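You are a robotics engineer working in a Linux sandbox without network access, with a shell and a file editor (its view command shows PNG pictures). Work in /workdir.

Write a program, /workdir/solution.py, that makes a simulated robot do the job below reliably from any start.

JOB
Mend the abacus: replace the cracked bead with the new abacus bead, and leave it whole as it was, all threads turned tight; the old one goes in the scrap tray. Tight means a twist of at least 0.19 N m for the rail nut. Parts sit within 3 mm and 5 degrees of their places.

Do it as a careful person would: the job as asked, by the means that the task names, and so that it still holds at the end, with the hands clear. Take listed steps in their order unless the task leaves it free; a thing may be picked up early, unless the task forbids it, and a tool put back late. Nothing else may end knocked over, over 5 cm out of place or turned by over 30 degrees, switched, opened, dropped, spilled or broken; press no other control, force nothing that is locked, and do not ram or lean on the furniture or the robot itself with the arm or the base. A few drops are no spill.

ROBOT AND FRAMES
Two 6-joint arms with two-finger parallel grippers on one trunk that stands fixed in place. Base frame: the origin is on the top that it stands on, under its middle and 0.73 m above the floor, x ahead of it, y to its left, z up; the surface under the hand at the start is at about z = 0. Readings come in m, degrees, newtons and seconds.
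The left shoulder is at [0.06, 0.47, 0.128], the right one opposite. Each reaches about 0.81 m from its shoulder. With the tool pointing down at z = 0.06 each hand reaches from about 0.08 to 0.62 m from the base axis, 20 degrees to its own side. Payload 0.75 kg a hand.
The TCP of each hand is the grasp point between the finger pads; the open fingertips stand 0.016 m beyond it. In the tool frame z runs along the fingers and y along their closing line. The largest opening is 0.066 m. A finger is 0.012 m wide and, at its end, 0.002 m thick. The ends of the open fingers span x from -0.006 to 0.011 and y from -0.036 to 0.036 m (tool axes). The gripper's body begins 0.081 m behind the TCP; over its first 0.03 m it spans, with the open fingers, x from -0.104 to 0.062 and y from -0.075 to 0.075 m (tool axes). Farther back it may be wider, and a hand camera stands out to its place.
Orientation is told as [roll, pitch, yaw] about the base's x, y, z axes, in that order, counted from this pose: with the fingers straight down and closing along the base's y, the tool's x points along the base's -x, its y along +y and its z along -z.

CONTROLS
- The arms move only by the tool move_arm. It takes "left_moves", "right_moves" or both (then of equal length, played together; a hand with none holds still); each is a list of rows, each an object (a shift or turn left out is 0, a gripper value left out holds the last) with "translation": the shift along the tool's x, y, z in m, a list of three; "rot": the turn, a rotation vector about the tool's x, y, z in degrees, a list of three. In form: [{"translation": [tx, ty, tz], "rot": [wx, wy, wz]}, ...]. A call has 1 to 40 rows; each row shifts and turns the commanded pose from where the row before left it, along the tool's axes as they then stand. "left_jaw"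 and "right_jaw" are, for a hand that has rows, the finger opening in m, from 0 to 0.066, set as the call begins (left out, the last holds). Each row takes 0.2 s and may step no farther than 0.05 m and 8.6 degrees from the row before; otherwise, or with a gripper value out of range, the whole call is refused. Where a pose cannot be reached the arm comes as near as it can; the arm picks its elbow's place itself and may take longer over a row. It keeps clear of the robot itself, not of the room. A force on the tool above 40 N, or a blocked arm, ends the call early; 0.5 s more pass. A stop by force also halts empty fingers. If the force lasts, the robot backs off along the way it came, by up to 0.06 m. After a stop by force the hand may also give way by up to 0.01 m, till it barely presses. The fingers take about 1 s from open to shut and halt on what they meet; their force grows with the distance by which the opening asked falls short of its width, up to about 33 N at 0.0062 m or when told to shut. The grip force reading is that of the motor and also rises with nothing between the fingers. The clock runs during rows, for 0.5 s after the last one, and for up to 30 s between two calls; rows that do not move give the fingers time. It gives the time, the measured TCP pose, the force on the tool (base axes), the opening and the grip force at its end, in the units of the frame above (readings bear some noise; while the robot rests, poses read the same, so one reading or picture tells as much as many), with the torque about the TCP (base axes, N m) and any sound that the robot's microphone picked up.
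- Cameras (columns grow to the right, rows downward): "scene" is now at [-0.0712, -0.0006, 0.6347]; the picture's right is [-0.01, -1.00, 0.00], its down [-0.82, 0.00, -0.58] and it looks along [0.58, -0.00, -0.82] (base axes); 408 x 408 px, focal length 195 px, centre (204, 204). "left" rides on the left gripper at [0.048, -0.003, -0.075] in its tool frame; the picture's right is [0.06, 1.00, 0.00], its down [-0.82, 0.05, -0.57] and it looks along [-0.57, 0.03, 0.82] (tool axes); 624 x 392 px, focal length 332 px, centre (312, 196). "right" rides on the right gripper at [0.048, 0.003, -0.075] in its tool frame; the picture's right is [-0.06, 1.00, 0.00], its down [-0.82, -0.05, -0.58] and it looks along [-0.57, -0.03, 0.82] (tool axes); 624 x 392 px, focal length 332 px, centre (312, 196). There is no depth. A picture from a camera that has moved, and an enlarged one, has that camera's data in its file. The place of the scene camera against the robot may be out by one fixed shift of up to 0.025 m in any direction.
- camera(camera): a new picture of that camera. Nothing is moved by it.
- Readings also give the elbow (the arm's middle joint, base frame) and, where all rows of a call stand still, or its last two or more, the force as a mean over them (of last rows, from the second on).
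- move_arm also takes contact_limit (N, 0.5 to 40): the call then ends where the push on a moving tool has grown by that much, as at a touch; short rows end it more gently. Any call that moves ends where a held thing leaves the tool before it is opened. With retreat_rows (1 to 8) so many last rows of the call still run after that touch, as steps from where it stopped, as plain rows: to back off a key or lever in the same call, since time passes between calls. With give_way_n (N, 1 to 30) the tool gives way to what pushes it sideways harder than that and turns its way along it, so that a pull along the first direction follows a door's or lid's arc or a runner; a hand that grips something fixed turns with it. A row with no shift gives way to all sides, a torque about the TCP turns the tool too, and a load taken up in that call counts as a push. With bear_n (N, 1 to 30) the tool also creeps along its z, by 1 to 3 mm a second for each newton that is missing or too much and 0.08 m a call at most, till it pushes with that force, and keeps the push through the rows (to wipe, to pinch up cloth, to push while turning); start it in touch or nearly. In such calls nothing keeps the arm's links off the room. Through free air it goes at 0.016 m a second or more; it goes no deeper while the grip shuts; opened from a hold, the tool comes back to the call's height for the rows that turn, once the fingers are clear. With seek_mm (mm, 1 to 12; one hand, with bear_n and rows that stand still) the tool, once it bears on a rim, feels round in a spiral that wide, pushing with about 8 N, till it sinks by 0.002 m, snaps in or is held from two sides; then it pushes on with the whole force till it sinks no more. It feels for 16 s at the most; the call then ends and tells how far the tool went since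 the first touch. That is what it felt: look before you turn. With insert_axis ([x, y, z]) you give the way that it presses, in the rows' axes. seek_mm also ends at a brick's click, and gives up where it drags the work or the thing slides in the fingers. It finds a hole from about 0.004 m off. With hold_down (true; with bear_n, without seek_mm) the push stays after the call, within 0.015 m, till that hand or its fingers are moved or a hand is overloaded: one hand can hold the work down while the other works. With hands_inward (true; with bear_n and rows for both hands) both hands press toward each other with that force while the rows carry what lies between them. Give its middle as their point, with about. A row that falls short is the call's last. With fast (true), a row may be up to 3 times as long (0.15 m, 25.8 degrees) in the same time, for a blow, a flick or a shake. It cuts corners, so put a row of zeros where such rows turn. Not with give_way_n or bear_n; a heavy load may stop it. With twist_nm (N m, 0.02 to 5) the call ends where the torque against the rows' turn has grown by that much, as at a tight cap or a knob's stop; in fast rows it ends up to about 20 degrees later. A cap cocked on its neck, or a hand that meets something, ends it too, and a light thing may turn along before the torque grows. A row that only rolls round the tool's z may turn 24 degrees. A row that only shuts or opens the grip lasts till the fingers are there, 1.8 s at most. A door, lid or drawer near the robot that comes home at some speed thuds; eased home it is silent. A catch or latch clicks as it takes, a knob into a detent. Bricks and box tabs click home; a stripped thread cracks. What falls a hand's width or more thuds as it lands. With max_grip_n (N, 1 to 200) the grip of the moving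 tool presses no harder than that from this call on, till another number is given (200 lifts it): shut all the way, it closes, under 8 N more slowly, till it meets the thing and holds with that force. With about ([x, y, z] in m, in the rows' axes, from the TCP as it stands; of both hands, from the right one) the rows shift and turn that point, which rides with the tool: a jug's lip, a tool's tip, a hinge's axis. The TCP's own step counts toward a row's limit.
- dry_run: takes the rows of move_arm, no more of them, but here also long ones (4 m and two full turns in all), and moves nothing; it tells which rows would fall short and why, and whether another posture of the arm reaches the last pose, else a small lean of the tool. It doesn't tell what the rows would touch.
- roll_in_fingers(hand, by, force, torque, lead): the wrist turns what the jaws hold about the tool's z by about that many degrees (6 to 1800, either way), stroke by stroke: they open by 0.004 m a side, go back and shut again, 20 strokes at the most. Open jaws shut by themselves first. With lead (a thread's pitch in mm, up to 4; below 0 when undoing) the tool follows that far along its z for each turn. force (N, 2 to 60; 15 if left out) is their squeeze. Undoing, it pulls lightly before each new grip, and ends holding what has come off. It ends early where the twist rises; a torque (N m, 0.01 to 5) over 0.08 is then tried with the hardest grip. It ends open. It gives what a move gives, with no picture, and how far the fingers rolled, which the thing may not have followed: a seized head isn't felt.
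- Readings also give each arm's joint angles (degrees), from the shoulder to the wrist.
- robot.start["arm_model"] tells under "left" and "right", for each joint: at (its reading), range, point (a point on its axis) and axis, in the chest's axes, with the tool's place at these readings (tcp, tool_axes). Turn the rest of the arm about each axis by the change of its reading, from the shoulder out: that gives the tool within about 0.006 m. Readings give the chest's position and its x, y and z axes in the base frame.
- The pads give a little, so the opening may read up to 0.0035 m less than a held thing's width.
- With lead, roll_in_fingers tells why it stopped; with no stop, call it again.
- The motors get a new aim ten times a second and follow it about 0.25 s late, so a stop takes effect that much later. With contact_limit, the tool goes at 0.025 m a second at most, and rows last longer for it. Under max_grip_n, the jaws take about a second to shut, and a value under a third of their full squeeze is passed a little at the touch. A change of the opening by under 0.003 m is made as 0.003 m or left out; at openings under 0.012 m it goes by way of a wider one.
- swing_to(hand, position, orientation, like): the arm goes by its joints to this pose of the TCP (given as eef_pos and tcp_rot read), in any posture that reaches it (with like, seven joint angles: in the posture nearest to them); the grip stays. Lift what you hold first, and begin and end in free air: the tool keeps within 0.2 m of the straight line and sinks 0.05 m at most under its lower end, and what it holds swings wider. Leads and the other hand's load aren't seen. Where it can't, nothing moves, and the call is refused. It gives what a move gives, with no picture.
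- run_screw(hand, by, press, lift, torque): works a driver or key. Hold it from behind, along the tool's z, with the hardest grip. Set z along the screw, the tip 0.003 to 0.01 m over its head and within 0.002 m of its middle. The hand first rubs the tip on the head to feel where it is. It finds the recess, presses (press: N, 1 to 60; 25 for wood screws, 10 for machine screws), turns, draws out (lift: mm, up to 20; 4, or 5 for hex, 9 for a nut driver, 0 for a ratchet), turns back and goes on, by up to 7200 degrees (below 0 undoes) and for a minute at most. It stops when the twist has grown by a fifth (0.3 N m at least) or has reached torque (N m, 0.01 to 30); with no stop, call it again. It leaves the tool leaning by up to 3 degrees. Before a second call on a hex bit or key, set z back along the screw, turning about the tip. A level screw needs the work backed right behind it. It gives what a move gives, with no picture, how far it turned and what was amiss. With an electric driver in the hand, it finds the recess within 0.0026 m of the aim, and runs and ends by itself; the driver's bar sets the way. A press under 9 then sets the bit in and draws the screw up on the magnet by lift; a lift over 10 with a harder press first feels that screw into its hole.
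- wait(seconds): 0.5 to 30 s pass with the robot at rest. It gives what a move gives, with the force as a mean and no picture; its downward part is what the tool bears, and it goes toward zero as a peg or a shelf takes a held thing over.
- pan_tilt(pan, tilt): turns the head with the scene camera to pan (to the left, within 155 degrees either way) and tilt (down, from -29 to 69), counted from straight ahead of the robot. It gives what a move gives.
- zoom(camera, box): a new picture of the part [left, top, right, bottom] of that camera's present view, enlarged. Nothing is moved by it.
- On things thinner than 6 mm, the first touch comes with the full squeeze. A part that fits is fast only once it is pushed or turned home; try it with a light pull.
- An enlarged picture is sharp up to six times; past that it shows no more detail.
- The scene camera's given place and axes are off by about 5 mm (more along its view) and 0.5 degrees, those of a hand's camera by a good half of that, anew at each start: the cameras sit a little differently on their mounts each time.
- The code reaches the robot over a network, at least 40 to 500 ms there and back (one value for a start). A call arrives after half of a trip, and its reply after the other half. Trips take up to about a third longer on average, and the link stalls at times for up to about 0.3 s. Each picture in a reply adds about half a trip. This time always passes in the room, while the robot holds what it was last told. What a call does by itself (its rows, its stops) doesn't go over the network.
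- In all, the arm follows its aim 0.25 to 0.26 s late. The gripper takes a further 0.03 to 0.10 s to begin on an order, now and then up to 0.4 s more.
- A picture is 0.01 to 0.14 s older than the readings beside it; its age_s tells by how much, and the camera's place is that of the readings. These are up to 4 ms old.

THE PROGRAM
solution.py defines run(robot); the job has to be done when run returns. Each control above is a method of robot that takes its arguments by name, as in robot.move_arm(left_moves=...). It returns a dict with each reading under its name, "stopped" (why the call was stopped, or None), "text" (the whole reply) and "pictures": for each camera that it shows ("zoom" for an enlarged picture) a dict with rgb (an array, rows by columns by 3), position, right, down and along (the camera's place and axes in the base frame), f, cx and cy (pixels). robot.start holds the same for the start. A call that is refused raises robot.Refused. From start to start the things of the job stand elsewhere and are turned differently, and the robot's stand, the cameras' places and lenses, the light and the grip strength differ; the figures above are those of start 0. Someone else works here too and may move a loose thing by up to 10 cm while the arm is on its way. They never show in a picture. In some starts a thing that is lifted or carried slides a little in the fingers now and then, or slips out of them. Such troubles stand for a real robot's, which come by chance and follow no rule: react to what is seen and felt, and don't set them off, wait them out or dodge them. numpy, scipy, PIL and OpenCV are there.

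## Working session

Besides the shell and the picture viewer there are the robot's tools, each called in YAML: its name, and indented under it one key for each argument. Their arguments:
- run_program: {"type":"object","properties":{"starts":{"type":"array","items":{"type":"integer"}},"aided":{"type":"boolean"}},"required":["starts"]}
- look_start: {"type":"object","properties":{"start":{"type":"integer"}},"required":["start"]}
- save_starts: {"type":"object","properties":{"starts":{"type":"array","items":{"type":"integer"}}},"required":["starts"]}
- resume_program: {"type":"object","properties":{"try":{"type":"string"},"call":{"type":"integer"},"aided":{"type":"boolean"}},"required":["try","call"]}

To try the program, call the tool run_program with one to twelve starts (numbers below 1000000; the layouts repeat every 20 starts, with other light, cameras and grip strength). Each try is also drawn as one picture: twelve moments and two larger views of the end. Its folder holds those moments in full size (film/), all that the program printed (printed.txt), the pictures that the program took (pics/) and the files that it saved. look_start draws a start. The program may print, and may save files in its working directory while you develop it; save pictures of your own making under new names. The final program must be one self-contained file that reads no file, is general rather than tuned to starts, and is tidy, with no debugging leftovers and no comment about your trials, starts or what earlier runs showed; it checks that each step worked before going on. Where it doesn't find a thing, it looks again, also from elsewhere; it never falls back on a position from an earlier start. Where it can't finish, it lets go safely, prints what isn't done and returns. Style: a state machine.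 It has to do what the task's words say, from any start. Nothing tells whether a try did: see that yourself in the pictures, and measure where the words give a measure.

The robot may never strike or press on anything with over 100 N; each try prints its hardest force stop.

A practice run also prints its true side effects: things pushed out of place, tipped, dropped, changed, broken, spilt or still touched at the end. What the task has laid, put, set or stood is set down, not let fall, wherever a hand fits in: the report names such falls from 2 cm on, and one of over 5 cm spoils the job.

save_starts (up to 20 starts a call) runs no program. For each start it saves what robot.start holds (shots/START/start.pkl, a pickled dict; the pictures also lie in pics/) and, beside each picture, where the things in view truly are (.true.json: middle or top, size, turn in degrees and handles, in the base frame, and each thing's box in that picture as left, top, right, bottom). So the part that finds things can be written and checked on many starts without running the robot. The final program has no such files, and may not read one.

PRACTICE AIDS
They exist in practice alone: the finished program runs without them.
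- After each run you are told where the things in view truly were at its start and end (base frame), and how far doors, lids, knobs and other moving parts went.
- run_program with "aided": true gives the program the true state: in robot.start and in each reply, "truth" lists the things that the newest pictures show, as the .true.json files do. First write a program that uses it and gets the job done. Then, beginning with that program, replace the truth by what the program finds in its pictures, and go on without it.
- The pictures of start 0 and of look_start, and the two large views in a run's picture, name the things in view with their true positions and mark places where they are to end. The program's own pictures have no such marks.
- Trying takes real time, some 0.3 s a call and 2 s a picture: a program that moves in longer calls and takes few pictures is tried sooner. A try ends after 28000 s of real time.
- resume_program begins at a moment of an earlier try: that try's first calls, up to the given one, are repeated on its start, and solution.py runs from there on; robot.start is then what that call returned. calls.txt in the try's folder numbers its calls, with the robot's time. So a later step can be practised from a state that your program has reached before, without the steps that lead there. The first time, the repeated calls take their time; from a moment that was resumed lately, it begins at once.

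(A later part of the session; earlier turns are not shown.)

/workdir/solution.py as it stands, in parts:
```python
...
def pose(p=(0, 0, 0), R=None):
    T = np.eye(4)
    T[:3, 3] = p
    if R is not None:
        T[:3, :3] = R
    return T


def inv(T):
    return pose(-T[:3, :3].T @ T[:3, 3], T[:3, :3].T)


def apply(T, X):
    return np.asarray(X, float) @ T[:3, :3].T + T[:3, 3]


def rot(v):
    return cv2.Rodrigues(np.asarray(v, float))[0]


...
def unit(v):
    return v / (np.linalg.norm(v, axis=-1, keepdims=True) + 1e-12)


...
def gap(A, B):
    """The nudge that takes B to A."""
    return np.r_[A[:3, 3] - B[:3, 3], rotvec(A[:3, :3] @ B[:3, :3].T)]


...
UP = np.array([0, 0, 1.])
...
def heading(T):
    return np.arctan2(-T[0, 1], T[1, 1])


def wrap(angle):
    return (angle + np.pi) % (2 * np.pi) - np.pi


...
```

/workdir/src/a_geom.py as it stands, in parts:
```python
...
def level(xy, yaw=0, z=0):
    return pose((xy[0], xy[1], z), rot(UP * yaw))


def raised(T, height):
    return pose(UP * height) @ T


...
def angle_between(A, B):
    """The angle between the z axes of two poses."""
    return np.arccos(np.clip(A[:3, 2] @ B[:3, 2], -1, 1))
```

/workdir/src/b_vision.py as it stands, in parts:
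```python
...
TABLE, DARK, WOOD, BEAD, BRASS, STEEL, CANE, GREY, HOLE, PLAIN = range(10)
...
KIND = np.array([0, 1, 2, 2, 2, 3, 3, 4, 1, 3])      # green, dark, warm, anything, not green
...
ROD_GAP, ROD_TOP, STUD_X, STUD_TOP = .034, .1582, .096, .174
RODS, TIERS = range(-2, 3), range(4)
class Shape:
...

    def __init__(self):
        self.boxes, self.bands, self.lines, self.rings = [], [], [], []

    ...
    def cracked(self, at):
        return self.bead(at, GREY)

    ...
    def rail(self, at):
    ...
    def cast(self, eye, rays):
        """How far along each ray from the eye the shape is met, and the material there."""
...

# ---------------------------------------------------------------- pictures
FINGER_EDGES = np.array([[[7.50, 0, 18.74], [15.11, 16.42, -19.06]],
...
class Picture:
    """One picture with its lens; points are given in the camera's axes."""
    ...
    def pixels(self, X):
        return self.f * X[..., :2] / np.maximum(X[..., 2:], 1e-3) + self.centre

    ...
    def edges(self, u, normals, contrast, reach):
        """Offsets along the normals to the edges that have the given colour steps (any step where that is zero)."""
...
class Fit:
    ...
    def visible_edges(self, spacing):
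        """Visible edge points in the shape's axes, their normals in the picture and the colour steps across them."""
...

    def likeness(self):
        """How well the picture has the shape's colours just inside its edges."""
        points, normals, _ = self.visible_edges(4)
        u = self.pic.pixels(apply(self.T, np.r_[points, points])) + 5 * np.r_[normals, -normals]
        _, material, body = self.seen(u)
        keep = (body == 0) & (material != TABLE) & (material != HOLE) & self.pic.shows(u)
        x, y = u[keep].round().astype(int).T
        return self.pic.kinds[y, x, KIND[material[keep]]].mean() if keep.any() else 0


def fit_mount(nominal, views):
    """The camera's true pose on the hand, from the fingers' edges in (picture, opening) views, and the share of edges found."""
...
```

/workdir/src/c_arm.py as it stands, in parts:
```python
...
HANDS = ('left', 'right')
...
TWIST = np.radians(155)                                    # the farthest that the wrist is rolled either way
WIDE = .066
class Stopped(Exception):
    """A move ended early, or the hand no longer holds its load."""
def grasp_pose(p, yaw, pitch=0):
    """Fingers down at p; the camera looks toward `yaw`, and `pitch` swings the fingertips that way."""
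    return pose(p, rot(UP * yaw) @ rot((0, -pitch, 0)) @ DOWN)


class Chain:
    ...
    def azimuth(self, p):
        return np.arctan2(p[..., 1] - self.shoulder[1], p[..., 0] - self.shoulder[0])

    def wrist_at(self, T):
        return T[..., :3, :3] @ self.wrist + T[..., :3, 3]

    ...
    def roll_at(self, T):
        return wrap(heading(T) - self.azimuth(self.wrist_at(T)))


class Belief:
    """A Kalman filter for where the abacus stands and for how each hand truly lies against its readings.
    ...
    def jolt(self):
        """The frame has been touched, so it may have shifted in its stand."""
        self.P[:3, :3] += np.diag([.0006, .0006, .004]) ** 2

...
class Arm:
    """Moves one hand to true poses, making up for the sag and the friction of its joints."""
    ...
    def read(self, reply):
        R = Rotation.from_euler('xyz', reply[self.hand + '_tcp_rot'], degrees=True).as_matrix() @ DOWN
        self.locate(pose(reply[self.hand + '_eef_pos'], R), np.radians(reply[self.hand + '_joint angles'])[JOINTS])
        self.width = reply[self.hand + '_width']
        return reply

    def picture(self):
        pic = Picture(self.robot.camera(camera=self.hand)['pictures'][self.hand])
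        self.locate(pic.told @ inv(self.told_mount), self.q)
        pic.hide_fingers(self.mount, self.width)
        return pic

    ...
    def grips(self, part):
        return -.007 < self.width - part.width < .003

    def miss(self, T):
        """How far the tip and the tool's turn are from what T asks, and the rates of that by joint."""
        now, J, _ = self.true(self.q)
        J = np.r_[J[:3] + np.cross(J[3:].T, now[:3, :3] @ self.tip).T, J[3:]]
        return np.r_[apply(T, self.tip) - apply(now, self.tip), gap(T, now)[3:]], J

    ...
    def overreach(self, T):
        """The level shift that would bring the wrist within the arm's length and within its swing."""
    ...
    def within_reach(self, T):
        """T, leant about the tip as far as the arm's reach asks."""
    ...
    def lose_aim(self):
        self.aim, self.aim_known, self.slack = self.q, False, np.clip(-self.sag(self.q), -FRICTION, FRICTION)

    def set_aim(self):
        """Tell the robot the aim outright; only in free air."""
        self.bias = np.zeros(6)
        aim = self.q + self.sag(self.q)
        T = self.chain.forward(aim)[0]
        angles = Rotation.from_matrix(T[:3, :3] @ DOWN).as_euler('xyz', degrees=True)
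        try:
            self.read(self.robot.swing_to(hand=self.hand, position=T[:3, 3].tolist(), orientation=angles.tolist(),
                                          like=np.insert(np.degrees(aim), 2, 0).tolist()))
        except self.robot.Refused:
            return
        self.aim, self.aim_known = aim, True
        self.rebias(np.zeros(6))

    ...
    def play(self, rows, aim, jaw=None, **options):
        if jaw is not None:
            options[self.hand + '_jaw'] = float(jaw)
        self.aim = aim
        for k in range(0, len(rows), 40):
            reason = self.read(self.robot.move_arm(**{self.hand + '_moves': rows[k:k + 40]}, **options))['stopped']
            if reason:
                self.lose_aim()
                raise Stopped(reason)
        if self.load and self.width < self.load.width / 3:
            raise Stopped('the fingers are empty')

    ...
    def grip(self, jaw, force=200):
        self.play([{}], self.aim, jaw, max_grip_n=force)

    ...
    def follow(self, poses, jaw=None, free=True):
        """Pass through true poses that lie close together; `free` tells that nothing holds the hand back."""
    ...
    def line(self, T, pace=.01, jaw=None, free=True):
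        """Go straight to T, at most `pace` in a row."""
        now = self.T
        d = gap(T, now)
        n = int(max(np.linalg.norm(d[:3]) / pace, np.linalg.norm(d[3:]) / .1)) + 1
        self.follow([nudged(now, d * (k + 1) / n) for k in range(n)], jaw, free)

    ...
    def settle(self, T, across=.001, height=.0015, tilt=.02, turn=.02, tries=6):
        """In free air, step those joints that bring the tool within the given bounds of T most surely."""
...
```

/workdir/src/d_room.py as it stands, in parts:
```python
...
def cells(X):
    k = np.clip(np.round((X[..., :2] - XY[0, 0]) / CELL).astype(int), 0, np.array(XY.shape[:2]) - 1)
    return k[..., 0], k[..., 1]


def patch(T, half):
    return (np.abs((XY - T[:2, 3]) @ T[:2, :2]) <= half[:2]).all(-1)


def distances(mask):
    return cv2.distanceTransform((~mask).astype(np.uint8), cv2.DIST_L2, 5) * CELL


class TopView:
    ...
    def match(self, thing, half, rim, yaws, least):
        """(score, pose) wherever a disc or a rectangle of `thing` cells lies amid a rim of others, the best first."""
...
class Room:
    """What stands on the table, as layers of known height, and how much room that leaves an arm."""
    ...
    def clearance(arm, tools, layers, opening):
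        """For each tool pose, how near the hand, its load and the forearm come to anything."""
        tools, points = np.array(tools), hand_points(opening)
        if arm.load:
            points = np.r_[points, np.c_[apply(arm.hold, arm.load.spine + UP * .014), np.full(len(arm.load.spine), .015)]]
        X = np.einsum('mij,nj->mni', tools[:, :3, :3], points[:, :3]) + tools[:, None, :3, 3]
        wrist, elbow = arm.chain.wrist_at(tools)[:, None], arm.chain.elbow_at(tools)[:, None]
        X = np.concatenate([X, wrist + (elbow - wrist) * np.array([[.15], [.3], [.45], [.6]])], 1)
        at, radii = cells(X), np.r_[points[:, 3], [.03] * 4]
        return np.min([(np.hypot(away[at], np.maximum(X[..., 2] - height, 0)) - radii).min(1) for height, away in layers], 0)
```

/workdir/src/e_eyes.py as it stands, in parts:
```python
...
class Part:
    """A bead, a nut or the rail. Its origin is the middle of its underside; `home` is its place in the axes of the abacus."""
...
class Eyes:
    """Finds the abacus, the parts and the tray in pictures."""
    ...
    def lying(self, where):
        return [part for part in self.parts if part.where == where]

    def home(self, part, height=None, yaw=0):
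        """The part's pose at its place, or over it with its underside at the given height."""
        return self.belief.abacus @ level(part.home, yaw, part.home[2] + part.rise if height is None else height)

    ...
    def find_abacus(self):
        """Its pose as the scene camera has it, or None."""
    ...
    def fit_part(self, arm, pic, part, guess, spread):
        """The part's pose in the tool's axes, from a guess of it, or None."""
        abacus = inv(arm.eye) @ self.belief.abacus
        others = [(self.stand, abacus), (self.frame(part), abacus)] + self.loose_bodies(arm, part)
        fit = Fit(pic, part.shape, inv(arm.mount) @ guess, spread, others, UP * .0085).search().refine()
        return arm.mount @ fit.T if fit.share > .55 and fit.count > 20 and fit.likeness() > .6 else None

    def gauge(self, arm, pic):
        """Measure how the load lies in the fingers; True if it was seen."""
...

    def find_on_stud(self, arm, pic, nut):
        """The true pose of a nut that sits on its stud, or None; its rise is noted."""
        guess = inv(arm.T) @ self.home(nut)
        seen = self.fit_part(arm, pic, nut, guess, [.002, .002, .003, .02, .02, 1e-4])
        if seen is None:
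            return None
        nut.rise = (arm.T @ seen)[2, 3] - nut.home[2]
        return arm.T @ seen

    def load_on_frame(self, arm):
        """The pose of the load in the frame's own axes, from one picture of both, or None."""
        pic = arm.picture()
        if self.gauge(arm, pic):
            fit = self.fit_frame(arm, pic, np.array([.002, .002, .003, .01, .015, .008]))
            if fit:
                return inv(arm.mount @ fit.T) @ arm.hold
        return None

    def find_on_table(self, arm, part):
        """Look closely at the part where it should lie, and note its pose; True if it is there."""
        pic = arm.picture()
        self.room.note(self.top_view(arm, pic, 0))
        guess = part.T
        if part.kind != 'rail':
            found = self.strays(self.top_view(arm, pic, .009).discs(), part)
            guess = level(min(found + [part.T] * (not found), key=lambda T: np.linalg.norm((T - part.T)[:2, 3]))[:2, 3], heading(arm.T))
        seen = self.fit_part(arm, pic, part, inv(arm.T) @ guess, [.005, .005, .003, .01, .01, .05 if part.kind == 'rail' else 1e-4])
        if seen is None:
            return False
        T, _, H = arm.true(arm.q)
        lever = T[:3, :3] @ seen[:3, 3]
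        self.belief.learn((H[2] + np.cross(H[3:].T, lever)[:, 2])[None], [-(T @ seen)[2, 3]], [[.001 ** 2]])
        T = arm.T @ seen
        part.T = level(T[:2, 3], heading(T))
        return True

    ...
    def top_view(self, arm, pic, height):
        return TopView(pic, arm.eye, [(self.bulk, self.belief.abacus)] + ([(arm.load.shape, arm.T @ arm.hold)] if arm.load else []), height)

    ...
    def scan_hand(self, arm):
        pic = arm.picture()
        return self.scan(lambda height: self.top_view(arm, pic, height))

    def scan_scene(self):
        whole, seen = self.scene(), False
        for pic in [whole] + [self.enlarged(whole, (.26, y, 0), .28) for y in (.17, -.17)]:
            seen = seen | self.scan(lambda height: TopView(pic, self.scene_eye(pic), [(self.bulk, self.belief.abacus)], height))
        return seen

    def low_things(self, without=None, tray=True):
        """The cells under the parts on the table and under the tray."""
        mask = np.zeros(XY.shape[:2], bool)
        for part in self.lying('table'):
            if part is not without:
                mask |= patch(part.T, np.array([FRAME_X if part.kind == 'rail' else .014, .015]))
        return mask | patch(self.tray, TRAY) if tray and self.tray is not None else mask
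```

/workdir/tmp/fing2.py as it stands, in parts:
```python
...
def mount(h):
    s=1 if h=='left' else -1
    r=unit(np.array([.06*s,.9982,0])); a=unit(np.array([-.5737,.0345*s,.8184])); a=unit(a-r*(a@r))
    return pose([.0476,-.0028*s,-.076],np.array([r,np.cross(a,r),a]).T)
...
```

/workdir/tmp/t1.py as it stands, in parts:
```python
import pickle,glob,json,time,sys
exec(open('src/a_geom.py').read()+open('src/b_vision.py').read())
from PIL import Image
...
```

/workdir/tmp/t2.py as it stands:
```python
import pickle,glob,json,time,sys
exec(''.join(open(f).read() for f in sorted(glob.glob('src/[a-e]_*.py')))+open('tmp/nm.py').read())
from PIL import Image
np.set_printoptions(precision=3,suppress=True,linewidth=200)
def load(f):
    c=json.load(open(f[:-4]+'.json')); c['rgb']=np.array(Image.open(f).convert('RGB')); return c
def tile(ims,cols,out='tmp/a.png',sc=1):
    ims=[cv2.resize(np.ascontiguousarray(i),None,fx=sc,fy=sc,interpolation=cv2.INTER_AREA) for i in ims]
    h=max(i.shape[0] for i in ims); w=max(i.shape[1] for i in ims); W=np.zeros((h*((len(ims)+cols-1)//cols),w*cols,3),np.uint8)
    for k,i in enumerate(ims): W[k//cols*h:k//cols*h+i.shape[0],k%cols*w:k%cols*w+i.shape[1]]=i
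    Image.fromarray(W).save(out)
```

```bash
cd /workdir && python3 - <<'E'
s=open('src/b_vision.py').read()
s=s.replace("return self.pic.kinds[y, x, KIND[material[keep]]].mean() if keep.any() else 0","return self.pic.kinds[y, x, KIND[np.where(material == DARK, GREY, material)[keep]]].mean() if keep.any() else 0")
open('src/b_vision.py','w').write(s)
s=open('src/c_arm.py').read()
s=s.replace("self.aim, self.aim_known, self.slack = self.q, False, np.clip","self.aim, self.slack = self.q, np.clip").replace("        self.aim, self.aim_known = aim, True\n","        self.aim = aim\n")
open('src/c_arm.py','w').write(s)
E
cat > src/f_plan.py <<'E'


# ---------------------------------------------------------------- choosing poses
YAWS = np.radians(np.arange(0, 360, 15))
HOVER = .04


class Planner:
    """Chooses routes, viewpoints, grasps and free spots that the arms can reach with room to spare."""

    def __init__(self, arms, eyes, room):
        self.arms, self.eyes, self.room = arms, eyes, room

    def margins(self, arm, tools, layers, opening):
        """The clearance of each tool pose, or -1 where it is out of reach."""
        tools = np.array(tools)
        reached = (np.linalg.norm(arm.overreach(tools), axis=1) < .001) & (np.abs(arm.chain.roll_at(tools)) < TWIST)
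        reached &= np.linalg.norm(arm.chain.wrist_at(tools) - arm.chain.shoulder, axis=1) > .2
        margins = np.full(len(tools), -1.)
        if reached.any():
            margins[reached] = self.room.clearance(arm, tools[reached], layers, opening)
        return margins

    def route(self, arm, T):
        """The lowest route to T that keeps clear of everything."""
        layers = self.room.layers(self.eyes.low_things())
        for height in (.06, .12, .215, .31):
            way = arm.route(T, height)
            across = [arm.within_reach(raised(arm.T, max(0, height - arm.T[2, 3])))] + [W for W in way if W[2, 3] > height - 1e-3]
            if self.room.clearance(arm, across, layers, arm.width).min() > .012:
                break
        return way

    def viewpoints(self, arm, target, distance, pitches):
        """Tool poses from which the camera has the target in plain view, the nearest first."""
        tools = [grasp_pose((0, 0, 0), yaw, pitch) for yaw in YAWS for pitch in pitches]
        tools = [pose(target - apply(T, arm.mount[:3, 3] + distance * np.array([-.36, 0, .93]))) @ T for T in tools]
        margins = self.margins(arm, tools, self.room.layers(self.eyes.low_things()), WIDE)
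        now, roll = arm.T, arm.chain.roll_at
        return sorted((T for T, margin in zip(tools, margins) if margin > .025),
                      key=lambda T: np.linalg.norm((T - now)[:3, 3]) + .1 * abs(roll(T) - roll(now)))

    def table_view(self, xy, arms):
        """An arm and a pose from which it sees this spot of the table past the abacus, or None."""
        target, abacus = np.r_[xy, .015], inv(self.eyes.belief.abacus)
        for pitches, distance in (((-.3, -.1), .3), ((-.3, -.1, .15), .38), ((.15, .4), .38)):
            for arm in arms:
                for T in self.viewpoints(arm, target, distance, pitches):
                    eye, spot = apply(abacus @ T, arm.mount[:3, 3]), apply(abacus, target)
                    if np.isinf(self.eyes.bulk.cast(eye, unit(spot - eye)[None])[0][0]):
                        return arm, T
        return None

    def grasp(self, part):
        """The arm, the part's pose in its fingers and the part's yaw for taking it off the table, or None."""
        layers, options = self.room.layers(self.eyes.low_things(part)), []
        yaws = heading(part.T) + (np.array([0, np.pi]) if part.kind == 'rail' else YAWS)
        for arm in self.arms:
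            for pitch in np.radians([0, 10, -10, 20, -20, 30, -30, 40, -40]):
                hold = part.hold(pitch)
                tools = np.array([level(part.T[:2, 3], yaw) @ inv(hold) for yaw in yaws])
                margins = self.margins(arm, tools, layers, part.width + .014)
                costs = 3 * (arm is not part.arm) + 2 * (pitch != 0) + 2 * abs(pitch) + 300 * np.maximum(.022 - margins, 0)
                costs += np.array([0, 1]) if part.kind == 'rail' else .2 * np.abs(arm.chain.roll_at(tools))
                options += [(cost, arm, hold, yaw) for cost, yaw, margin in zip(costs, yaws, margins) if margin > .002]
        return min(options, key=lambda option: option[0])[1:] if options else None

    def spot(self, arm, goal):
        """A pose on the bare table for the arm's load, as near the goal as may be, where the part's own arm can take it squarely."""
        part, low = arm.load, self.eyes.low_things()
        layers, free = self.room.layers(low), distances(low | ~self.room.bare | patch(self.eyes.belief.abacus, np.array(BULK[0])))
        places = XY[::8, ::8][free[::8, ::8] > .035]
        spots = np.array([level((0, 0), yaw) for yaw in YAWS[::2]])[None].repeat(len(places), 0)
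        spots[:, :, :2, 3] = places[:, None]
        flat, opening = spots.reshape(-1, 4, 4), part.width + .016
        around = free[cells(np.einsum('mij,nj->mni', flat[:, :3, :3], part.spine) + flat[:, None, :3, 3])].min(1)
        here = self.margins(arm, flat @ inv(arm.hold), layers, opening)
        squarely = self.margins(part.arm, flat @ inv(part.hold()), layers, opening)
        if part.kind != 'rail':
            squarely = squarely.reshape(spots.shape[:2]).max(1).repeat(spots.shape[1])
        margins = np.minimum(here, squarely)
        strain = sum(np.linalg.norm(flat[:, :3, 3] - user.chain.shoulder, axis=1) > .56 for user in (arm, part.arm))
        costs = np.linalg.norm(flat[:, :2, 3] - goal, axis=1) + 12 * np.maximum(.03 - margins, 0) + 5 * np.maximum(.055 - around, 0)
        costs += .04 * strain + .02 * np.abs(arm.chain.roll_at(flat) - arm.chain.roll_at(arm.T))
        usable = np.flatnonzero((margins > .01) & (around > .03))
        return flat[usable[costs[usable].argmin()]] if len(usable) else None

    def over_tray(self, arm, hold):
        """The tool pose that lays a bead, held like this, in the middle of the tray, or None."""
        tray = self.eyes.tray
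        upright = [tray @ level((0, 0), yaw, TRAY_FLOOR + .002) @ inv(hold) for yaw in YAWS]
        tools = [arm.within_reach(T) for T in upright]
        margins = self.margins(arm, tools, self.room.layers(self.eyes.low_things(tray=False)), .04)
        leans = np.array([np.arccos(min(1, -T[2, 2])) for T in tools])
        costs = 3 * leans + 300 * np.maximum(.02 - margins, 0) + .5 * np.abs(np.cos(YAWS)) + .1 * np.abs(arm.chain.roll_at(np.array(tools)))
        usable = np.flatnonzero((margins > .004) & (leans < .4))
        return tools[usable[costs[usable].argmin()]] if len(usable) else None

    def stroke(self, nut):
        """The ends of a wrist stroke, as yaws against the abacus; from the first the camera sees the frame broadside."""
        middle = wrap(nut.arm.chain.azimuth(self.eyes.home(nut)[:3, 3]) - heading(self.eyes.belief.abacus))
        look = max((turn for turn in wrap(np.array([-.5, .5]) * np.pi - middle) if abs(turn) < TWIST), key=abs)
        return middle + look, middle - np.sign(look) * TWIST
E
cat > src/g_job.py <<'E'


# ---------------------------------------------------------------- the job
TIGHT = .3          # N m; the job asks for 0.19 at least
LIGHT_GRIP = 9      # N; fingers that press no harder slip on a nut that has come home
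NUT_JAW = .037
MOST_TRIES = 24


class Job:
    """A state machine. Each state is a method that returns the next one; `choose` picks the next step from where the parts are."""

    def __init__(self, robot):
        self.robot, self.belief = robot, Belief()
        self.room = Room(self.belief)
        self.eyes = Eyes(robot, self.belief, self.room)
        self.arms = [Arm(robot, hand, self.belief) for hand in HANDS]
        self.plan = Planner(self.arms, self.eyes, self.room)
        self.arm = self.worker = self.part = self.cracked = self.trouble = None
        self.calibrated, self.removal, self.assembly, self.stops = [], [], [], 0

    def run(self):
        state = self.survey
        while state:
            try:
                state = state()
            except (Stopped, self.robot.Refused) as stop:
                self.stops += 1
                if self.stops < 30:
                    state = self.recover
                else:
                    state = self.fail(f'the arms keep stopping ({stop})') if self.stops < 33 else self.report

    def fail(self, trouble):
        self.trouble = self.trouble or trouble
        return self.finish

    # ------------------------------------------------------------ moves and looks that several states share
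    def travel(self, T, jaw=None):
        arm = self.arm
        arm.follow(self.plan.route(arm, T), jaw)
        if np.linalg.norm(arm.miss(arm.within_reach(T))[0][:3]) > .012:
            arm.set_aim()
            arm.line(T)

    @staticmethod
    def rest_pose(arm):
        return grasp_pose((.25, .42 * arm.side, .32), -.3 * arm.side)

    def use(self, arm):
        """Put this arm to work and the other out of its way."""
        if arm is not self.arm:
            if self.arm:
                self.travel(self.rest_pose(self.arm), WIDE)
            self.arm = arm
        if arm not in self.calibrated:
            self.calibrate()
        return arm

    def abacus_views(self, distance, pitches):
        return self.plan.viewpoints(self.arm, apply(self.belief.abacus, UP * .09), distance, pitches)

    def broadside_views(self):
        """Poses that show the beads from the side: the squarest from either side, then others."""
        views = self.abacus_views(.26, (.35, .15)) or self.abacus_views(.34, (.35, .15, .6))
        skew = lambda T: heading(T) - heading(self.belief.abacus)
        return sorted(views, key=lambda T: round(abs(np.cos(skew(T))) / .45))[::2]

    def calibrate(self):
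        """Learn how the hand truly lies, from two unlike views of the abacus."""
        arm, used = self.arm, []
        for distance in (.34, .27, .27, .4, .34):
            views = [T for T in self.abacus_views(distance, (-.1, .15, .4)) if all(np.cos(heading(T) - yaw) < .8 for yaw, _ in used)]
            if views and sum(seen for _, seen in used) < 2:
                self.travel(views[0], WIDE)
                used.append((heading(views[0]), self.eyes.sight(arm, arm.picture())))
        if not any(seen for _, seen in used):
            raise Stopped(f'the {arm.hand} camera does not show the abacus')
        self.calibrated.append(arm)

    def sight(self, without=None):
        return self.eyes.sight(self.arm, self.arm.picture(), without)

    def resight(self):
        """Step back for a clear view of the frame, when a close one has failed."""
        self.belief.jolt()
        for T in self.broadside_views()[:3]:
            self.travel(T)
            if self.sight():
                break
        return self.choose

    def close_on(self, part, hold):
        """Shut the fingers; True if they hold the part."""
        arm = self.arm
        arm.grip(0)
        if not arm.grips(part):
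            arm.grip(part.width + .014)
            return False
        arm.load, arm.hold, part.where = part, hold, 'hand'
        return True

    def let_go(self, where):
        arm, part = self.arm, self.arm.load
        T = arm.T @ arm.hold
        arm.load, part.where, part.T = None, where, level(T[:2, 3], heading(T))
        arm.grip(part.width + .014)

    def squarely_held(self):
        hold, wanted = self.arm.hold, self.arm.load.hold()
        along = .02 if self.arm.load.kind == 'rail' else .005
        return angle_between(hold, wanted) < .09 and (np.abs(hold - wanted)[:3, 3] < (along, .003, .005)).all()

    def is_home(self, part):
        """Look from the side whether the part is at its place, and note it if so."""
        arm, eyes = self.use(part.arm), self.eyes
        self.belief.jolt()
        part.rise = .004 * (part.kind == 'nut')
        views = self.plan.viewpoints(arm, eyes.home(part)[:3, 3], .19, (.3, .1))
        for T in sorted(views, key=lambda T: round(abs(np.cos(heading(T) - heading(self.belief.abacus))) / .45))[:3]:
            self.travel(T, WIDE)
            pic = arm.picture()
            if eyes.sight(arm, pic, part):
                if part.kind == 'nut':
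                    found = eyes.find_on_stud(arm, pic, part) is not None
                else:
                    found = eyes.fit_part(arm, pic, part, inv(arm.T) @ eyes.home(part), [.001, .001, .001, .01, .01, .005]) is not None
                if found:
                    part.where = 'stud' if part.kind == 'nut' else 'abacus'
                return found
        return False

    def nut_tool(self, xy, yaw):
        """The tool pose that grips the nut on its stud."""
        nut = self.part
        return level(xy, heading(self.belief.abacus) + yaw, nut.home[2] + nut.rise) @ inv(nut.hold())

    def face_nut(self, look):
        """With the open fingers round the nut, measure its rise; returns where its axis stands, or None."""
        arm, nut, eyes = self.arm, self.part, self.eyes
        tool = self.nut_tool(eyes.home(nut)[:2, 3], look)
        if np.linalg.norm(arm.miss(tool)[0] * (1, 1, 1, .03, .03, .03)) > .012:
            self.travel(raised(tool, .025), NUT_JAW)
            pic = arm.picture()
            eyes.sight(arm, pic, nut)
            seen = eyes.find_on_stud(arm, pic, nut)
            if seen is None:
                return None
            tool = self.nut_tool(seen[:2, 3], look)
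            arm.settle(raised(tool, .025), .002, .004)
            arm.line(tool, .008)
        self.belief.jolt()
        pic = arm.picture()
        eyes.sight(arm, pic, nut)
        seen = eyes.find_on_stud(arm, pic, nut)
        return None if seen is None else seen[:2, 3]

    def turn_nut(self, xy, look, start, end, force, push=0):
        """One stroke of the wrist; the hand begins and ends open at the yaw `look`."""
        arm = self.arm
        if start != look:
            arm.roll(look - start, NUT_JAW, 3)
        arm.settle(self.nut_tool(xy, start), .001, .0012, .03, .2, tries=4)
        arm.grip(0, force)
        if push:
            arm.line(raised(arm.T, -push), free=False)
        arm.roll(start - end)
        if end != look:
            arm.roll(end - look, NUT_JAW, 4)
        else:
            arm.grip(NUT_JAW)

    # ------------------------------------------------------------ states: getting to know the scene
    def survey(self):
        for arm in self.arms:
            arm.set_aim()
            arm.follow(arm.route(self.rest_pose(arm), .32), WIDE)
            arm.mount = fit_mount(arm.told_mount, [(Picture(self.robot.start['pictures'][arm.hand]), WIDE), (Picture(self.robot.camera(camera=arm.hand)['pictures'][arm.hand]), WIDE)])[0]
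        for pan, tilt in ((0, 62), (25, 55), (-25, 55), (0, 45)):
            self.robot.pan_tilt(pan=pan, tilt=tilt)
            T = self.eyes.find_abacus()
            if T is not None:
                self.worker = min(self.arms, key=lambda arm: np.linalg.norm(T[:3, 3] - arm.chain.shoulder))
                facing = np.cos(heading(T) - self.worker.chain.azimuth(T[:3, 3])) < 0
                self.belief.x[:3] = *T[:2, 3], heading(T) + np.pi * facing
                self.eyes.scan_scene()
                return self.inspect
        return self.fail('the abacus was not found')

    def inspect(self):
        """Find the cracked bead, which has lost its lacquer, and list what has to come off to reach it."""
        arm, eyes, redness = self.use(self.worker), self.eyes, {}
        for T in self.broadside_views()[:4]:
            self.travel(T, WIDE)
            pic = arm.picture()
            if eyes.sight(arm, pic):
                redness.update(eyes.redness(arm, pic))
            order = sorted(redness, key=redness.get)
            if len(order) > 10 and redness[order[1]] - redness[order[0]] > .15:
                break
        else:
            return self.fail('no cracked bead was found')
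        rod, tier = order[0]
        old, above = eyes.beads[rod, tier], [eyes.beads[rod, k] for k in TIERS if k > tier]
        self.cracked, new = Part('cracked', 'cracked bead', old.home), Part('bead', 'new bead', old.home, 'lost')
        eyes.parts = [part for part in eyes.parts if part is not old] + [self.cracked, new]
        self.removal = [*eyes.nuts, eyes.rail, *above[::-1], self.cracked]
        self.assembly = [new, *above, eyes.rail, *eyes.nuts]
        for part in eyes.parts:
            part.arm = self.worker
        for nut in eyes.nuts:
            T = eyes.home(nut, STUD_TOP) @ inv(nut.hold())
            nut.arm = min(self.arms, key=lambda arm: np.linalg.norm(arm.overreach(T)) + .008 * (arm is not self.worker))
        return self.choose

    def due(self):
        """The part that the job goes on with, or None when all is in place."""
        if self.cracked.where == 'abacus':
            return next(part for part in self.removal if part.where in ('abacus', 'stud'))
        if self.cracked.where != 'tray':
            return self.cracked
        return next((part for part in self.assembly if part.where != 'abacus'), None)

    def choose(self):
        if not self.cracked:
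            return self.inspect if self.worker else self.survey
        self.part = part = self.arm.load or next(iter(self.eyes.lying('lost')), None) or self.due()
        if not part:
            return self.check
        part.tries += 1
        if part.tries > MOST_TRIES:
            return self.fail(f'too many attempts with the {part.name}')
        stripping = self.cracked.where == 'abacus'
        if part.where == 'hand':
            if part is self.cracked:
                return self.scrap
            return self.put_on if part is self.due() and self.arm is part.arm and self.squarely_held() else self.set_down
        if part.where in ('lost', 'table'):
            return self.search if part.where == 'lost' else self.pick_up
        if part.kind == 'nut':
            return self.unscrew if stripping else self.screw_on
        return self.take_off

    def seek(self, xy, found):
        """Look at a spot of the table, then over all of it, then into the corners left unseen, until `found` holds."""
        eyes, seen = self.eyes, np.zeros(XY.shape[:2], bool)
        reach = np.min([np.linalg.norm(XY - arm.chain.shoulder[:2], axis=2) for arm in self.arms], 0) < .62
        for k in range(12):
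            if k == 1:
                self.travel(self.rest_pose(self.arm))
                seen |= ndimage.binary_erosion(eyes.scan_scene(), iterations=12)
            else:
                if k:
                    unseen = ndimage.gaussian_filter(1. * (reach & ~seen & (self.room.bare | ~self.room.taken)), 15)
                    if unseen.max() < .08:
                        break
                    xy = XY[np.unravel_index(unseen.argmax(), unseen.shape)]
                    seen |= np.linalg.norm(XY - xy, axis=2) < .03
                view = xy is not None and self.plan.table_view(xy, [self.arm] + [arm for arm in self.arms if arm is not self.arm and not self.arm.load])
                if view:
                    self.use(view[0])
                    self.travel(view[1], None if self.arm.load else WIDE)
                    seen |= ndimage.binary_erosion(eyes.scan_hand(self.arm), iterations=7)
            if found():
                return True
        return False

    def search(self):
        part = self.part
        last = None if part.T is None else part.T[:2, 3]
        if last is not None and np.linalg.norm(last - self.eyes.home(part)[:2, 3]) < .02 and self.is_home(part):
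            return self.choose
        if self.seek(last, lambda: part.where != 'lost'):
            return self.choose
        return self.fail(f'the {part.name} was not found')

    # ------------------------------------------------------------ states: taking apart
    def unscrew(self):
        nut = self.part
        arm, (look, far) = self.use(nut.arm), self.plan.stroke(nut)
        nut.where = 'stud'
        for _ in range(16):
            xy = self.face_nut(look)
            if xy is None:
                nut.where, nut.T = 'lost', self.eyes.home(nut)
                break
            if nut.rise > .0052:
                arm.settle(self.nut_tool(xy, look), .0008, .0012, .03, .2)
                if self.close_on(nut, nut.hold()) and self.pulls_free():
                    break
            self.turn_nut(xy, look, min(look, far), max(look, far), 200)
        return self.choose

    def pulls_free(self):
        """Lift the nut a little; if the frame comes along or it sticks, put it back and let go."""
        arm, start = self.arm, self.arm.T
        arm.line(raised(start, .008), .004, free=False)
        seen = self.eyes.load_on_frame(arm)
        if seen is not None and seen[2, 3] > STUD_TOP - .0015:
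            arm.line(raised(start, .025), free=False)
            return True
        arm.line(start, .004, free=False)
        self.let_go('stud')
        return False

    def take_off(self):
        part = self.part
        arm, hold = self.use(part.arm), part.hold()
        tool = lambda height=None: self.eyes.home(part, height) @ inv(hold)
        self.travel(tool(part.entry + .012), part.width + .014)
        if not self.sight():
            return self.resight
        arm.settle(tool(part.entry + .012), .0015, .004)
        arm.line(tool())
        self.sight()
        arm.settle(tool(), .0008, .001, .012, .012)
        if self.close_on(part, hold):
            arm.line(tool(part.entry + .012), .006, free=False)
            self.eyes.gauge(arm, arm.picture())
        else:
            arm.line(tool(part.entry + .012))
            part.where, part.T = 'lost', self.eyes.home(part)
        self.belief.jolt()
        return self.choose

    # ------------------------------------------------------------ states: the table and the tray
    def set_down(self):
        arm, part, eyes = self.arm, self.part, self.eyes
        spot = self.plan.spot(arm, eyes.tray[:2, 3] if part is self.cracked else eyes.home(part)[:2, 3])
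        if spot is None:
            return self.fail(f'there is no free spot for the {part.name}')
        self.travel(raised(spot @ inv(arm.hold), HOVER))
        pic = arm.picture()
        eyes.gauge(arm, pic)
        view = eyes.top_view(arm, pic, 0)
        around = view.seen & patch(spot, part.spine[-1] + .035)
        if (view.green[around] < .5).sum() > max(.15 * around.sum(), 25):
            self.room.bare &= ~(around & (view.green < .5))
            return self.choose
        arm.line(raised(spot @ inv(arm.hold), -.002), .007, free=False)
        self.let_go('table')
        arm.line(raised(arm.T, HOVER))
        if not eyes.find_on_table(arm, part):
            part.where = 'lost'
        return self.choose

    def pick_up(self):
        part, eyes = self.part, self.eyes
        grasp = self.plan.grasp(part)
        if grasp is None:
            return self.fail(f'the {part.name} lies out of reach')
        arm, hold, planned = self.use(grasp[0]), grasp[1], level(part.T[:2, 3], grasp[2])
        part.T = planned
        self.travel(raised(planned @ inv(hold), HOVER), part.width + .014)
        for height in (.014, 0):
            if not eyes.find_on_table(arm, part):
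                eyes.mistakes.append(part.T[:2, 3])
                part.where = 'lost'
            if part.where == 'lost' or np.linalg.norm((part.T - planned)[:2, 3]) > .02:
                return self.choose
            tool = raised((part.T if part.kind == 'rail' else level(part.T[:2, 3], grasp[2])) @ inv(hold), height)
            arm.line(tool, .007)
            arm.settle(tool, .0012 + height / 10, .0012 + height / 5, tries=4)
        held = self.close_on(part, hold)
        arm.line(raised(tool, HOVER), .008, free=False)
        if held:
            eyes.gauge(arm, arm.picture())
        return self.choose

    def scrap(self):
        arm, part, eyes = self.arm, self.part, self.eyes
        if eyes.tray is None and not self.seek(None, lambda: eyes.tray is not None):
            return self.fail('the scrap tray was not found')
        tool = self.plan.over_tray(arm, arm.hold)
        if tool is None:
            able = [other for other in self.arms if self.plan.over_tray(other, part.hold()) is not None]
            if not able:
                return self.fail('the scrap tray is out of reach')
            part.arm = able[0]
            return self.set_down
        ahead = rot(UP * heading(tool))[:, 0]
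        self.travel(pose(.025 * ahead + .08 * UP) @ tool)
        view = eyes.top_view(arm, arm.picture(), TRAY_H * .7)
        expected, red = patch(eyes.tray, TRAY) & view.seen, (view.scarlet > .5) & view.seen
        if (expected ^ red).sum() > .35 * expected.sum():
            last, eyes.tray = eyes.tray[:2, 3], None
            return self.choose if self.seek(last, lambda: eyes.tray is not None) else self.fail('the scrap tray was not found')
        arm.line(raised(tool, .035))
        arm.settle(raised(tool, .035), .003, .003, tries=2)
        arm.line(tool, .007, free=False)
        self.let_go('tray')
        arm.line(raised(tool, .06), jaw=.04)
        arm.grip(WIDE)
        if not eyes.in_tray(eyes.top_view(arm, arm.picture(), .012)):
            part.where = 'lost'
        return self.choose

    # ------------------------------------------------------------ states: putting together
    def put_on(self):
        arm, part, eyes = self.arm, self.part, self.eyes
        yaw = self.plan.stroke(part)[0] if part.kind == 'nut' else 0
        tool = lambda height, shift=(0, 0, 0): eyes.home(part, height, yaw) @ pose(shift) @ inv(arm.hold)
        toward_arm = np.sign(apply(inv(self.belief.abacus), arm.chain.shoulder)[1])
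        aside = (0, .032 * toward_arm, 0) if part.kind == 'rail' else (.015, 0, 0)
        if np.linalg.norm(arm.miss(tool(part.entry))[0][:2]) > .01:
            self.travel(tool(part.entry + .014, aside))
        else:
            arm.line(tool(part.entry + .014, aside))
        pic = arm.picture()
        if not eyes.gauge(arm, pic) or not self.squarely_held():
            return self.set_down
        if not eyes.sight(arm, pic):
            return self.resight
        arm.line(tool(part.entry + .01))
        arm.line(tool(part.entry + .004), .003)
        eyes.gauge(arm, arm.picture())
        arm.settle(tool(part.entry + .003), .0004, .001, .012, .0025 if part.kind == 'rail' else .1, tries=10)
        arm.line(tool(part.entry - .008), .003, free=False)
        self.belief.jolt()
        if not self.has_sunk(part.entry - .003):
            arm.line(tool(part.entry + .012), .005, free=False)
            return self.choose
        if part.kind != 'nut':
            arm.line(tool(part.home[2] + (-.002 if part.kind == 'rail' else .002)), .005, free=False)
            if not self.has_sunk(part.home[2] + (.002 if part.kind == 'rail' else .008)):
                arm.line(tool(part.entry + .012), .005, free=False)
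                return self.choose
        part.rise = (arm.T @ arm.hold)[2, 3] - part.home[2] if part.kind == 'nut' else 0
        self.let_go('stud' if part.kind == 'nut' else 'abacus')
        if part.kind != 'nut':
            arm.line(raised(arm.T, part.entry + .012 - part.home[2]))
        return self.choose

    def has_sunk(self, height):
        """Whether the load is round its rod or studs, and all of it lower than this."""
        part = self.part
        seen = self.eyes.load_on_frame(self.arm)
        if seen is None:
            seen = inv(self.belief.abacus) @ self.arm.T @ self.arm.hold
        return apply(seen, part.spine)[:, 2].max() < height and np.linalg.norm((seen[:3, 3] - part.home)[:2]) < .004

    def screw_on(self):
        nut = self.part
        self.use(nut.arm)
        look, far = self.plan.stroke(nut)
        for _ in range(14):
            xy = self.face_nut(look)
            if xy is None:
                nut.where, nut.T = 'lost', self.eyes.home(nut)
                break
            if nut.rise < .0014:
                self.arm.roll((look - far) / 2)
                self.arm.settle(self.nut_tool(xy, (look + far) / 2), .0008, .0012, .03, .3)
                return self.tighten
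            self.turn_nut(xy, look, max(look, far), min(look, far), LIGHT_GRIP, push=.002 * (nut.rise > .0045))
        return self.choose

    def tighten(self):
        arm, nut = self.arm, self.part
        arm.grip(NUT_JAW)
        lag = arm.aim - arm.q
        reply = arm.read(self.robot.roll_in_fingers(hand=arm.hand, by=900, force=20, torque=TIGHT, lead=1))
        print(reply['text'].split('time_s')[0], reply['stopped'])
        arm.aim = arm.q + lag
        arm.line(raised(arm.T, .03), jaw=NUT_JAW, free=False)
        arm.set_aim()
        self.belief.jolt()
        nut.where, nut.rise = 'abacus', 0
        return self.choose

    # ------------------------------------------------------------ states: trouble and the end
    def recover(self):
        """After a stop: see whether the load is still there, and back off upward."""
        for arm in self.arms:
            arm.read(self.robot.wait(seconds=.5))
        arm = self.arm
        if arm:
            if arm.load and not arm.grips(arm.load):
                self.let_go('lost')
            elif not arm.load and self.part:
                arm.grip(max(arm.width, self.part.width + .014))
            on_frame = np.abs(apply(inv(self.belief.abacus), arm.T[:3, 3])[1]) < .02
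            if arm.load and arm.load.kind == 'nut' and on_frame and self.cracked.where == 'abacus' and arm.T[2, 3] < STUD_TOP + .019:
                self.let_go('stud')
            arm.line(raised(arm.T, max(.03, on_frame * (.21 - arm.T[2, 3]))), free=False)
            arm.set_aim()
        self.belief.jolt()
        return self.finish if self.trouble else self.choose

    def check(self):
        return self.finish

    def finish(self):
        """Put down anything still held, and take the hand out of the way."""
        arm = self.arm
        if arm and arm.load:
            spot = self.plan.spot(arm, arm.T[:2, 3])
            if spot is not None:
                self.travel(raised(spot @ inv(arm.hold), HOVER))
                arm.line(raised(spot @ inv(arm.hold), -.002), .007, free=False)
                self.let_go('table')
        if arm:
            self.travel(self.rest_pose(arm))
        return self.report

    def report(self):
        if self.trouble:
            undone = [f'the {part.name} is not in its place' for part in self.assembly if part.where != 'abacus']
            undone += ['the cracked bead is not in the scrap tray'] * (not self.cracked or self.cracked.where != 'tray')
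            print(f'Not done, as {self.trouble}: ' + '; '.join(undone) + '.')
        else:
            print('The abacus is mended, its nuts are tight, and the cracked bead is in the scrap tray.')


def run(robot):
    Job(robot).run()
E
python3 - <<'E'
s=open('/workdir/src/e_eyes.py').read()
s=s.replace('''    def low_things(self''','''    def in_tray(self, view):
        """Whether a bead shows amid the red of the tray."""
        found = view.match(1 - view.scarlet, .011, (.006, .012), [0], .55)
        return any((np.abs(apply(inv(self.tray), T[:3, 3])[:2]) < TRAY - .005).all() for _, T in found)

    def low_things(self''')
open('/workdir/src/e_eyes.py','w').write(s)
E
cat > src/z_debug.py <<'E'


# ================= development only: logging layer
import pickle, traceback, time as _time
np.set_printoptions(precision=2, suppress=True, linewidth=220)
_D = dict(t=0, n=0, log=None, pics=[], job=None, calls=0, recs=[])
def LOG(*a):
    if _D['log']: _D['log'].write('%6.1f ' % _D['t'] + ' '.join(str(x) for x in a) + '\n'); _D['log'].flush()
def _wrap(cls, name, after=None, before=None):
    f = getattr(cls, name)
    def g(self, *a, **k):
        if before: before(self, *a, **k)
        r = f(self, *a, **k)
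        if after: after(self, r, *a, **k)
        return r
    g.__name__ = name; setattr(cls, name, g)
def _mm(v): return np.asarray(v) * 1000
def _g(d): return '%s %s' % (_mm(d[:3]), np.degrees(d[3:]))
def _flush():
    for pic in _D['pics']:
        im = np.where(pic.blind[..., None], pic.rgb * .7 + [0, 0, 50], pic.rgb).astype(np.uint8)
        for u, good in pic.marks.values():
            for a, ok in zip(u.round().astype(int), good):
                if 0 <= a[0] < im.shape[1] and 0 <= a[1] < im.shape[0]: cv2.circle(im, tuple(a.tolist()), 1, (0, 255, 255) if ok else (255, 0, 255), -1)
        cv2.imwrite('v%03d.jpg' % pic.n, im[..., ::-1], [cv2.IMWRITE_JPEG_QUALITY, 88])
    _D['pics'] = []
def _pic(self, r, *a, **k):
    if len(_D['pics']) > 3: _flush()
    _D['n'] += 1; self.n = _D['n']; self.marks = {}; _D['pics'].append(self)
_wrap(Picture, '__init__', _pic)
def _refined(self, r, *a, **k):
    P, N, C = self.visible_edges(4)
    if len(P) >= 12:
        u = self.pic.pixels(apply(self.T, P)); o, s = self.pic.edges(u, N, C, 2)
        self.pic.marks[len(self.shape.bands) > 20] = (u, (np.abs(o) < 1.2) & (s > 3))
    LOG('      fit v%03d n%d %.2f %d' % (self.pic.n, len(self.shape.bands), self.share, self.count), _g(self.offset))
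_wrap(Fit, 'refine', _refined)
_wrap(Fit, 'likeness', lambda s, r: LOG('      like %.2f' % r) if r < .75 else None)
def _shot(s, r): _D['recs'].append((r.n, s.hand, r.told, s.mount, s.width, s.T, s.belief.abacus, s.hold, s.load and s.load.kind, [(p.kind, p.where, p.home, p.rise, p.T) for p in _D['job'].eyes.parts]))
_wrap(Arm, 'picture', _shot)
def _read(s, r, reply):
    _D['t'] = reply.get('time_s', 0)
    if reply.get('stopped'): LOG('   STOP', reply['stopped'], 'w', s.width)
    for l in reply.get('text', '').split('\n'):
        if 'sound' in l or 'short' in l: LOG('   TEXT', l[:200])
_wrap(Arm, 'read', _read)
def _settle0(s, T, *a, **k): s._m = s.miss(s.within_reach(T))[0]; s._t = _D['t']
_wrap(Arm, 'settle', lambda s, r, T, *a, **k: LOG('    settle', r, '%.1fs' % (_D['t'] - s._t), _mm(s._m[:3]), '->', _g(s.miss(s.within_reach(T))[0])), _settle0)
_wrap(Arm, 'line', lambda s, r, T, *a, **k: LOG('    line', _mm(T[:3, 3]).round(), 'miss', _g(s.miss(s.within_reach(T))[0])))
_wrap(Arm, 'grip', lambda s, r, jaw, *a: LOG('    grip', jaw, a, 'w', s.width))
_wrap(Arm, 'set_aim', lambda s, r: LOG('    set_aim', np.degrees(s.bias)))
_wrap(Job, 'travel', lambda s, r, T, *a: LOG('   travel', s.arm.hand, _mm(T[:3, 3]).round(), 'yaw %.0f lean %.0f' % (np.degrees(heading(T)), np.degrees(np.arccos(min(1, -s.arm.T[2, 2])))), 'top %.0f' % (1000 * s._top), 'miss', _mm(s.arm.miss(s.arm.within_reach(T))[0][:3])))
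_wrap(Planner, 'route', lambda s, r, *a: setattr(_D['job'], '_top', max(W[2, 3] for W in r)))
_wrap(Eyes, 'gauge', lambda s, r, arm, pic: LOG('    gauge', r, _g(gap(arm.hold, arm.load.hold()))))
_wrap(Eyes, 'sight', lambda s, r, *a: LOG('    sight', r, _mm(s.belief.x[:2]), '%.2f' % np.degrees(s.belief.x[2])))
_wrap(Eyes, 'find_on_stud', lambda s, r, arm, pic, nut: LOG('    stud', None if r is None else _mm((inv(s.belief.abacus) @ r)[:3, 3] - nut.home)))
_wrap(Eyes, 'load_on_frame', lambda s, r, arm: LOG('    on_frame', None if r is None else (_mm(r[:3, 3]), _mm(apply(r, arm.load.spine[[0, -1]])[:, 2])), 'belief', _mm((inv(s.belief.abacus) @ arm.T @ arm.hold)[:3, 3])))
_wrap(Eyes, 'find_on_table', lambda s, r, arm, part: LOG('    on_table', r, _mm(part.T[:2, 3]), '%.1f' % np.degrees(heading(part.T))))
_wrap(Eyes, 'redness', lambda s, r, *a: LOG('    redness', len(r), sorted((round(float(v), 2), k) for k, v in r.items())[:3]))
_wrap(Eyes, 'scan', lambda s, r, *a: LOG('    scan v%03d tray' % _D['n'], None if s.tray is None else _mm(s.tray[:2, 3]), [(p.name, _mm(p.T[:2, 3])) for p in s.lying('table')]))
_wrap(Eyes, 'in_tray', lambda s, r, *a: LOG('    in_tray', r))
def _state(name):
    def before(s):
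        if name != 'choose': LOG(name.upper(), s.part.name if s.part else '', s.arm.hand if s.arm else '')
    _wrap(Job, name, None, before)
for _n in 'survey inspect resight search unscrew take_off set_down pick_up scrap put_on screw_on tighten recover check finish report'.split(): _state(_n)
def _save():
    job = _D['job']; _flush()
    cv2.imwrite('room.png', np.dstack([job.room.bare * 255, job.room.taken * 255, patch(job.belief.abacus, np.array(BULK[0])) * 255]).astype(np.uint8)[::-1, ::-1])
    pickle.dump((_D['recs'], job.belief.x), open('log.pkl', 'wb'))
def run(robot):
    _D['log'] = open('log.txt', 'w'); _D['job'] = job = Job(robot)
    try: job.run()
    except Exception: LOG(traceback.format_exc()); print(traceback.format_exc()[-700:])
    finally: _save()
    print('t %.0f stops %d' % (_D['t'], job.stops))
E
cat > build.sh <<'E'
#!/bin/sh
# ./build.sh            -> final program;  ./build.sh src/z_debug.py [more] -> with logging
cd /workdir; cat src/[a-g]_*.py "$@" > solution.py; python3 -m py_compile solution.py
E
mv src/x*.py old/; sed -i 's/\[a-e\]_/[a-g]_/' tmp/t2.py; ./build.sh src/z_debug.py; wc solution.py
```

```text
 1786 10899 90019 solution.py
```

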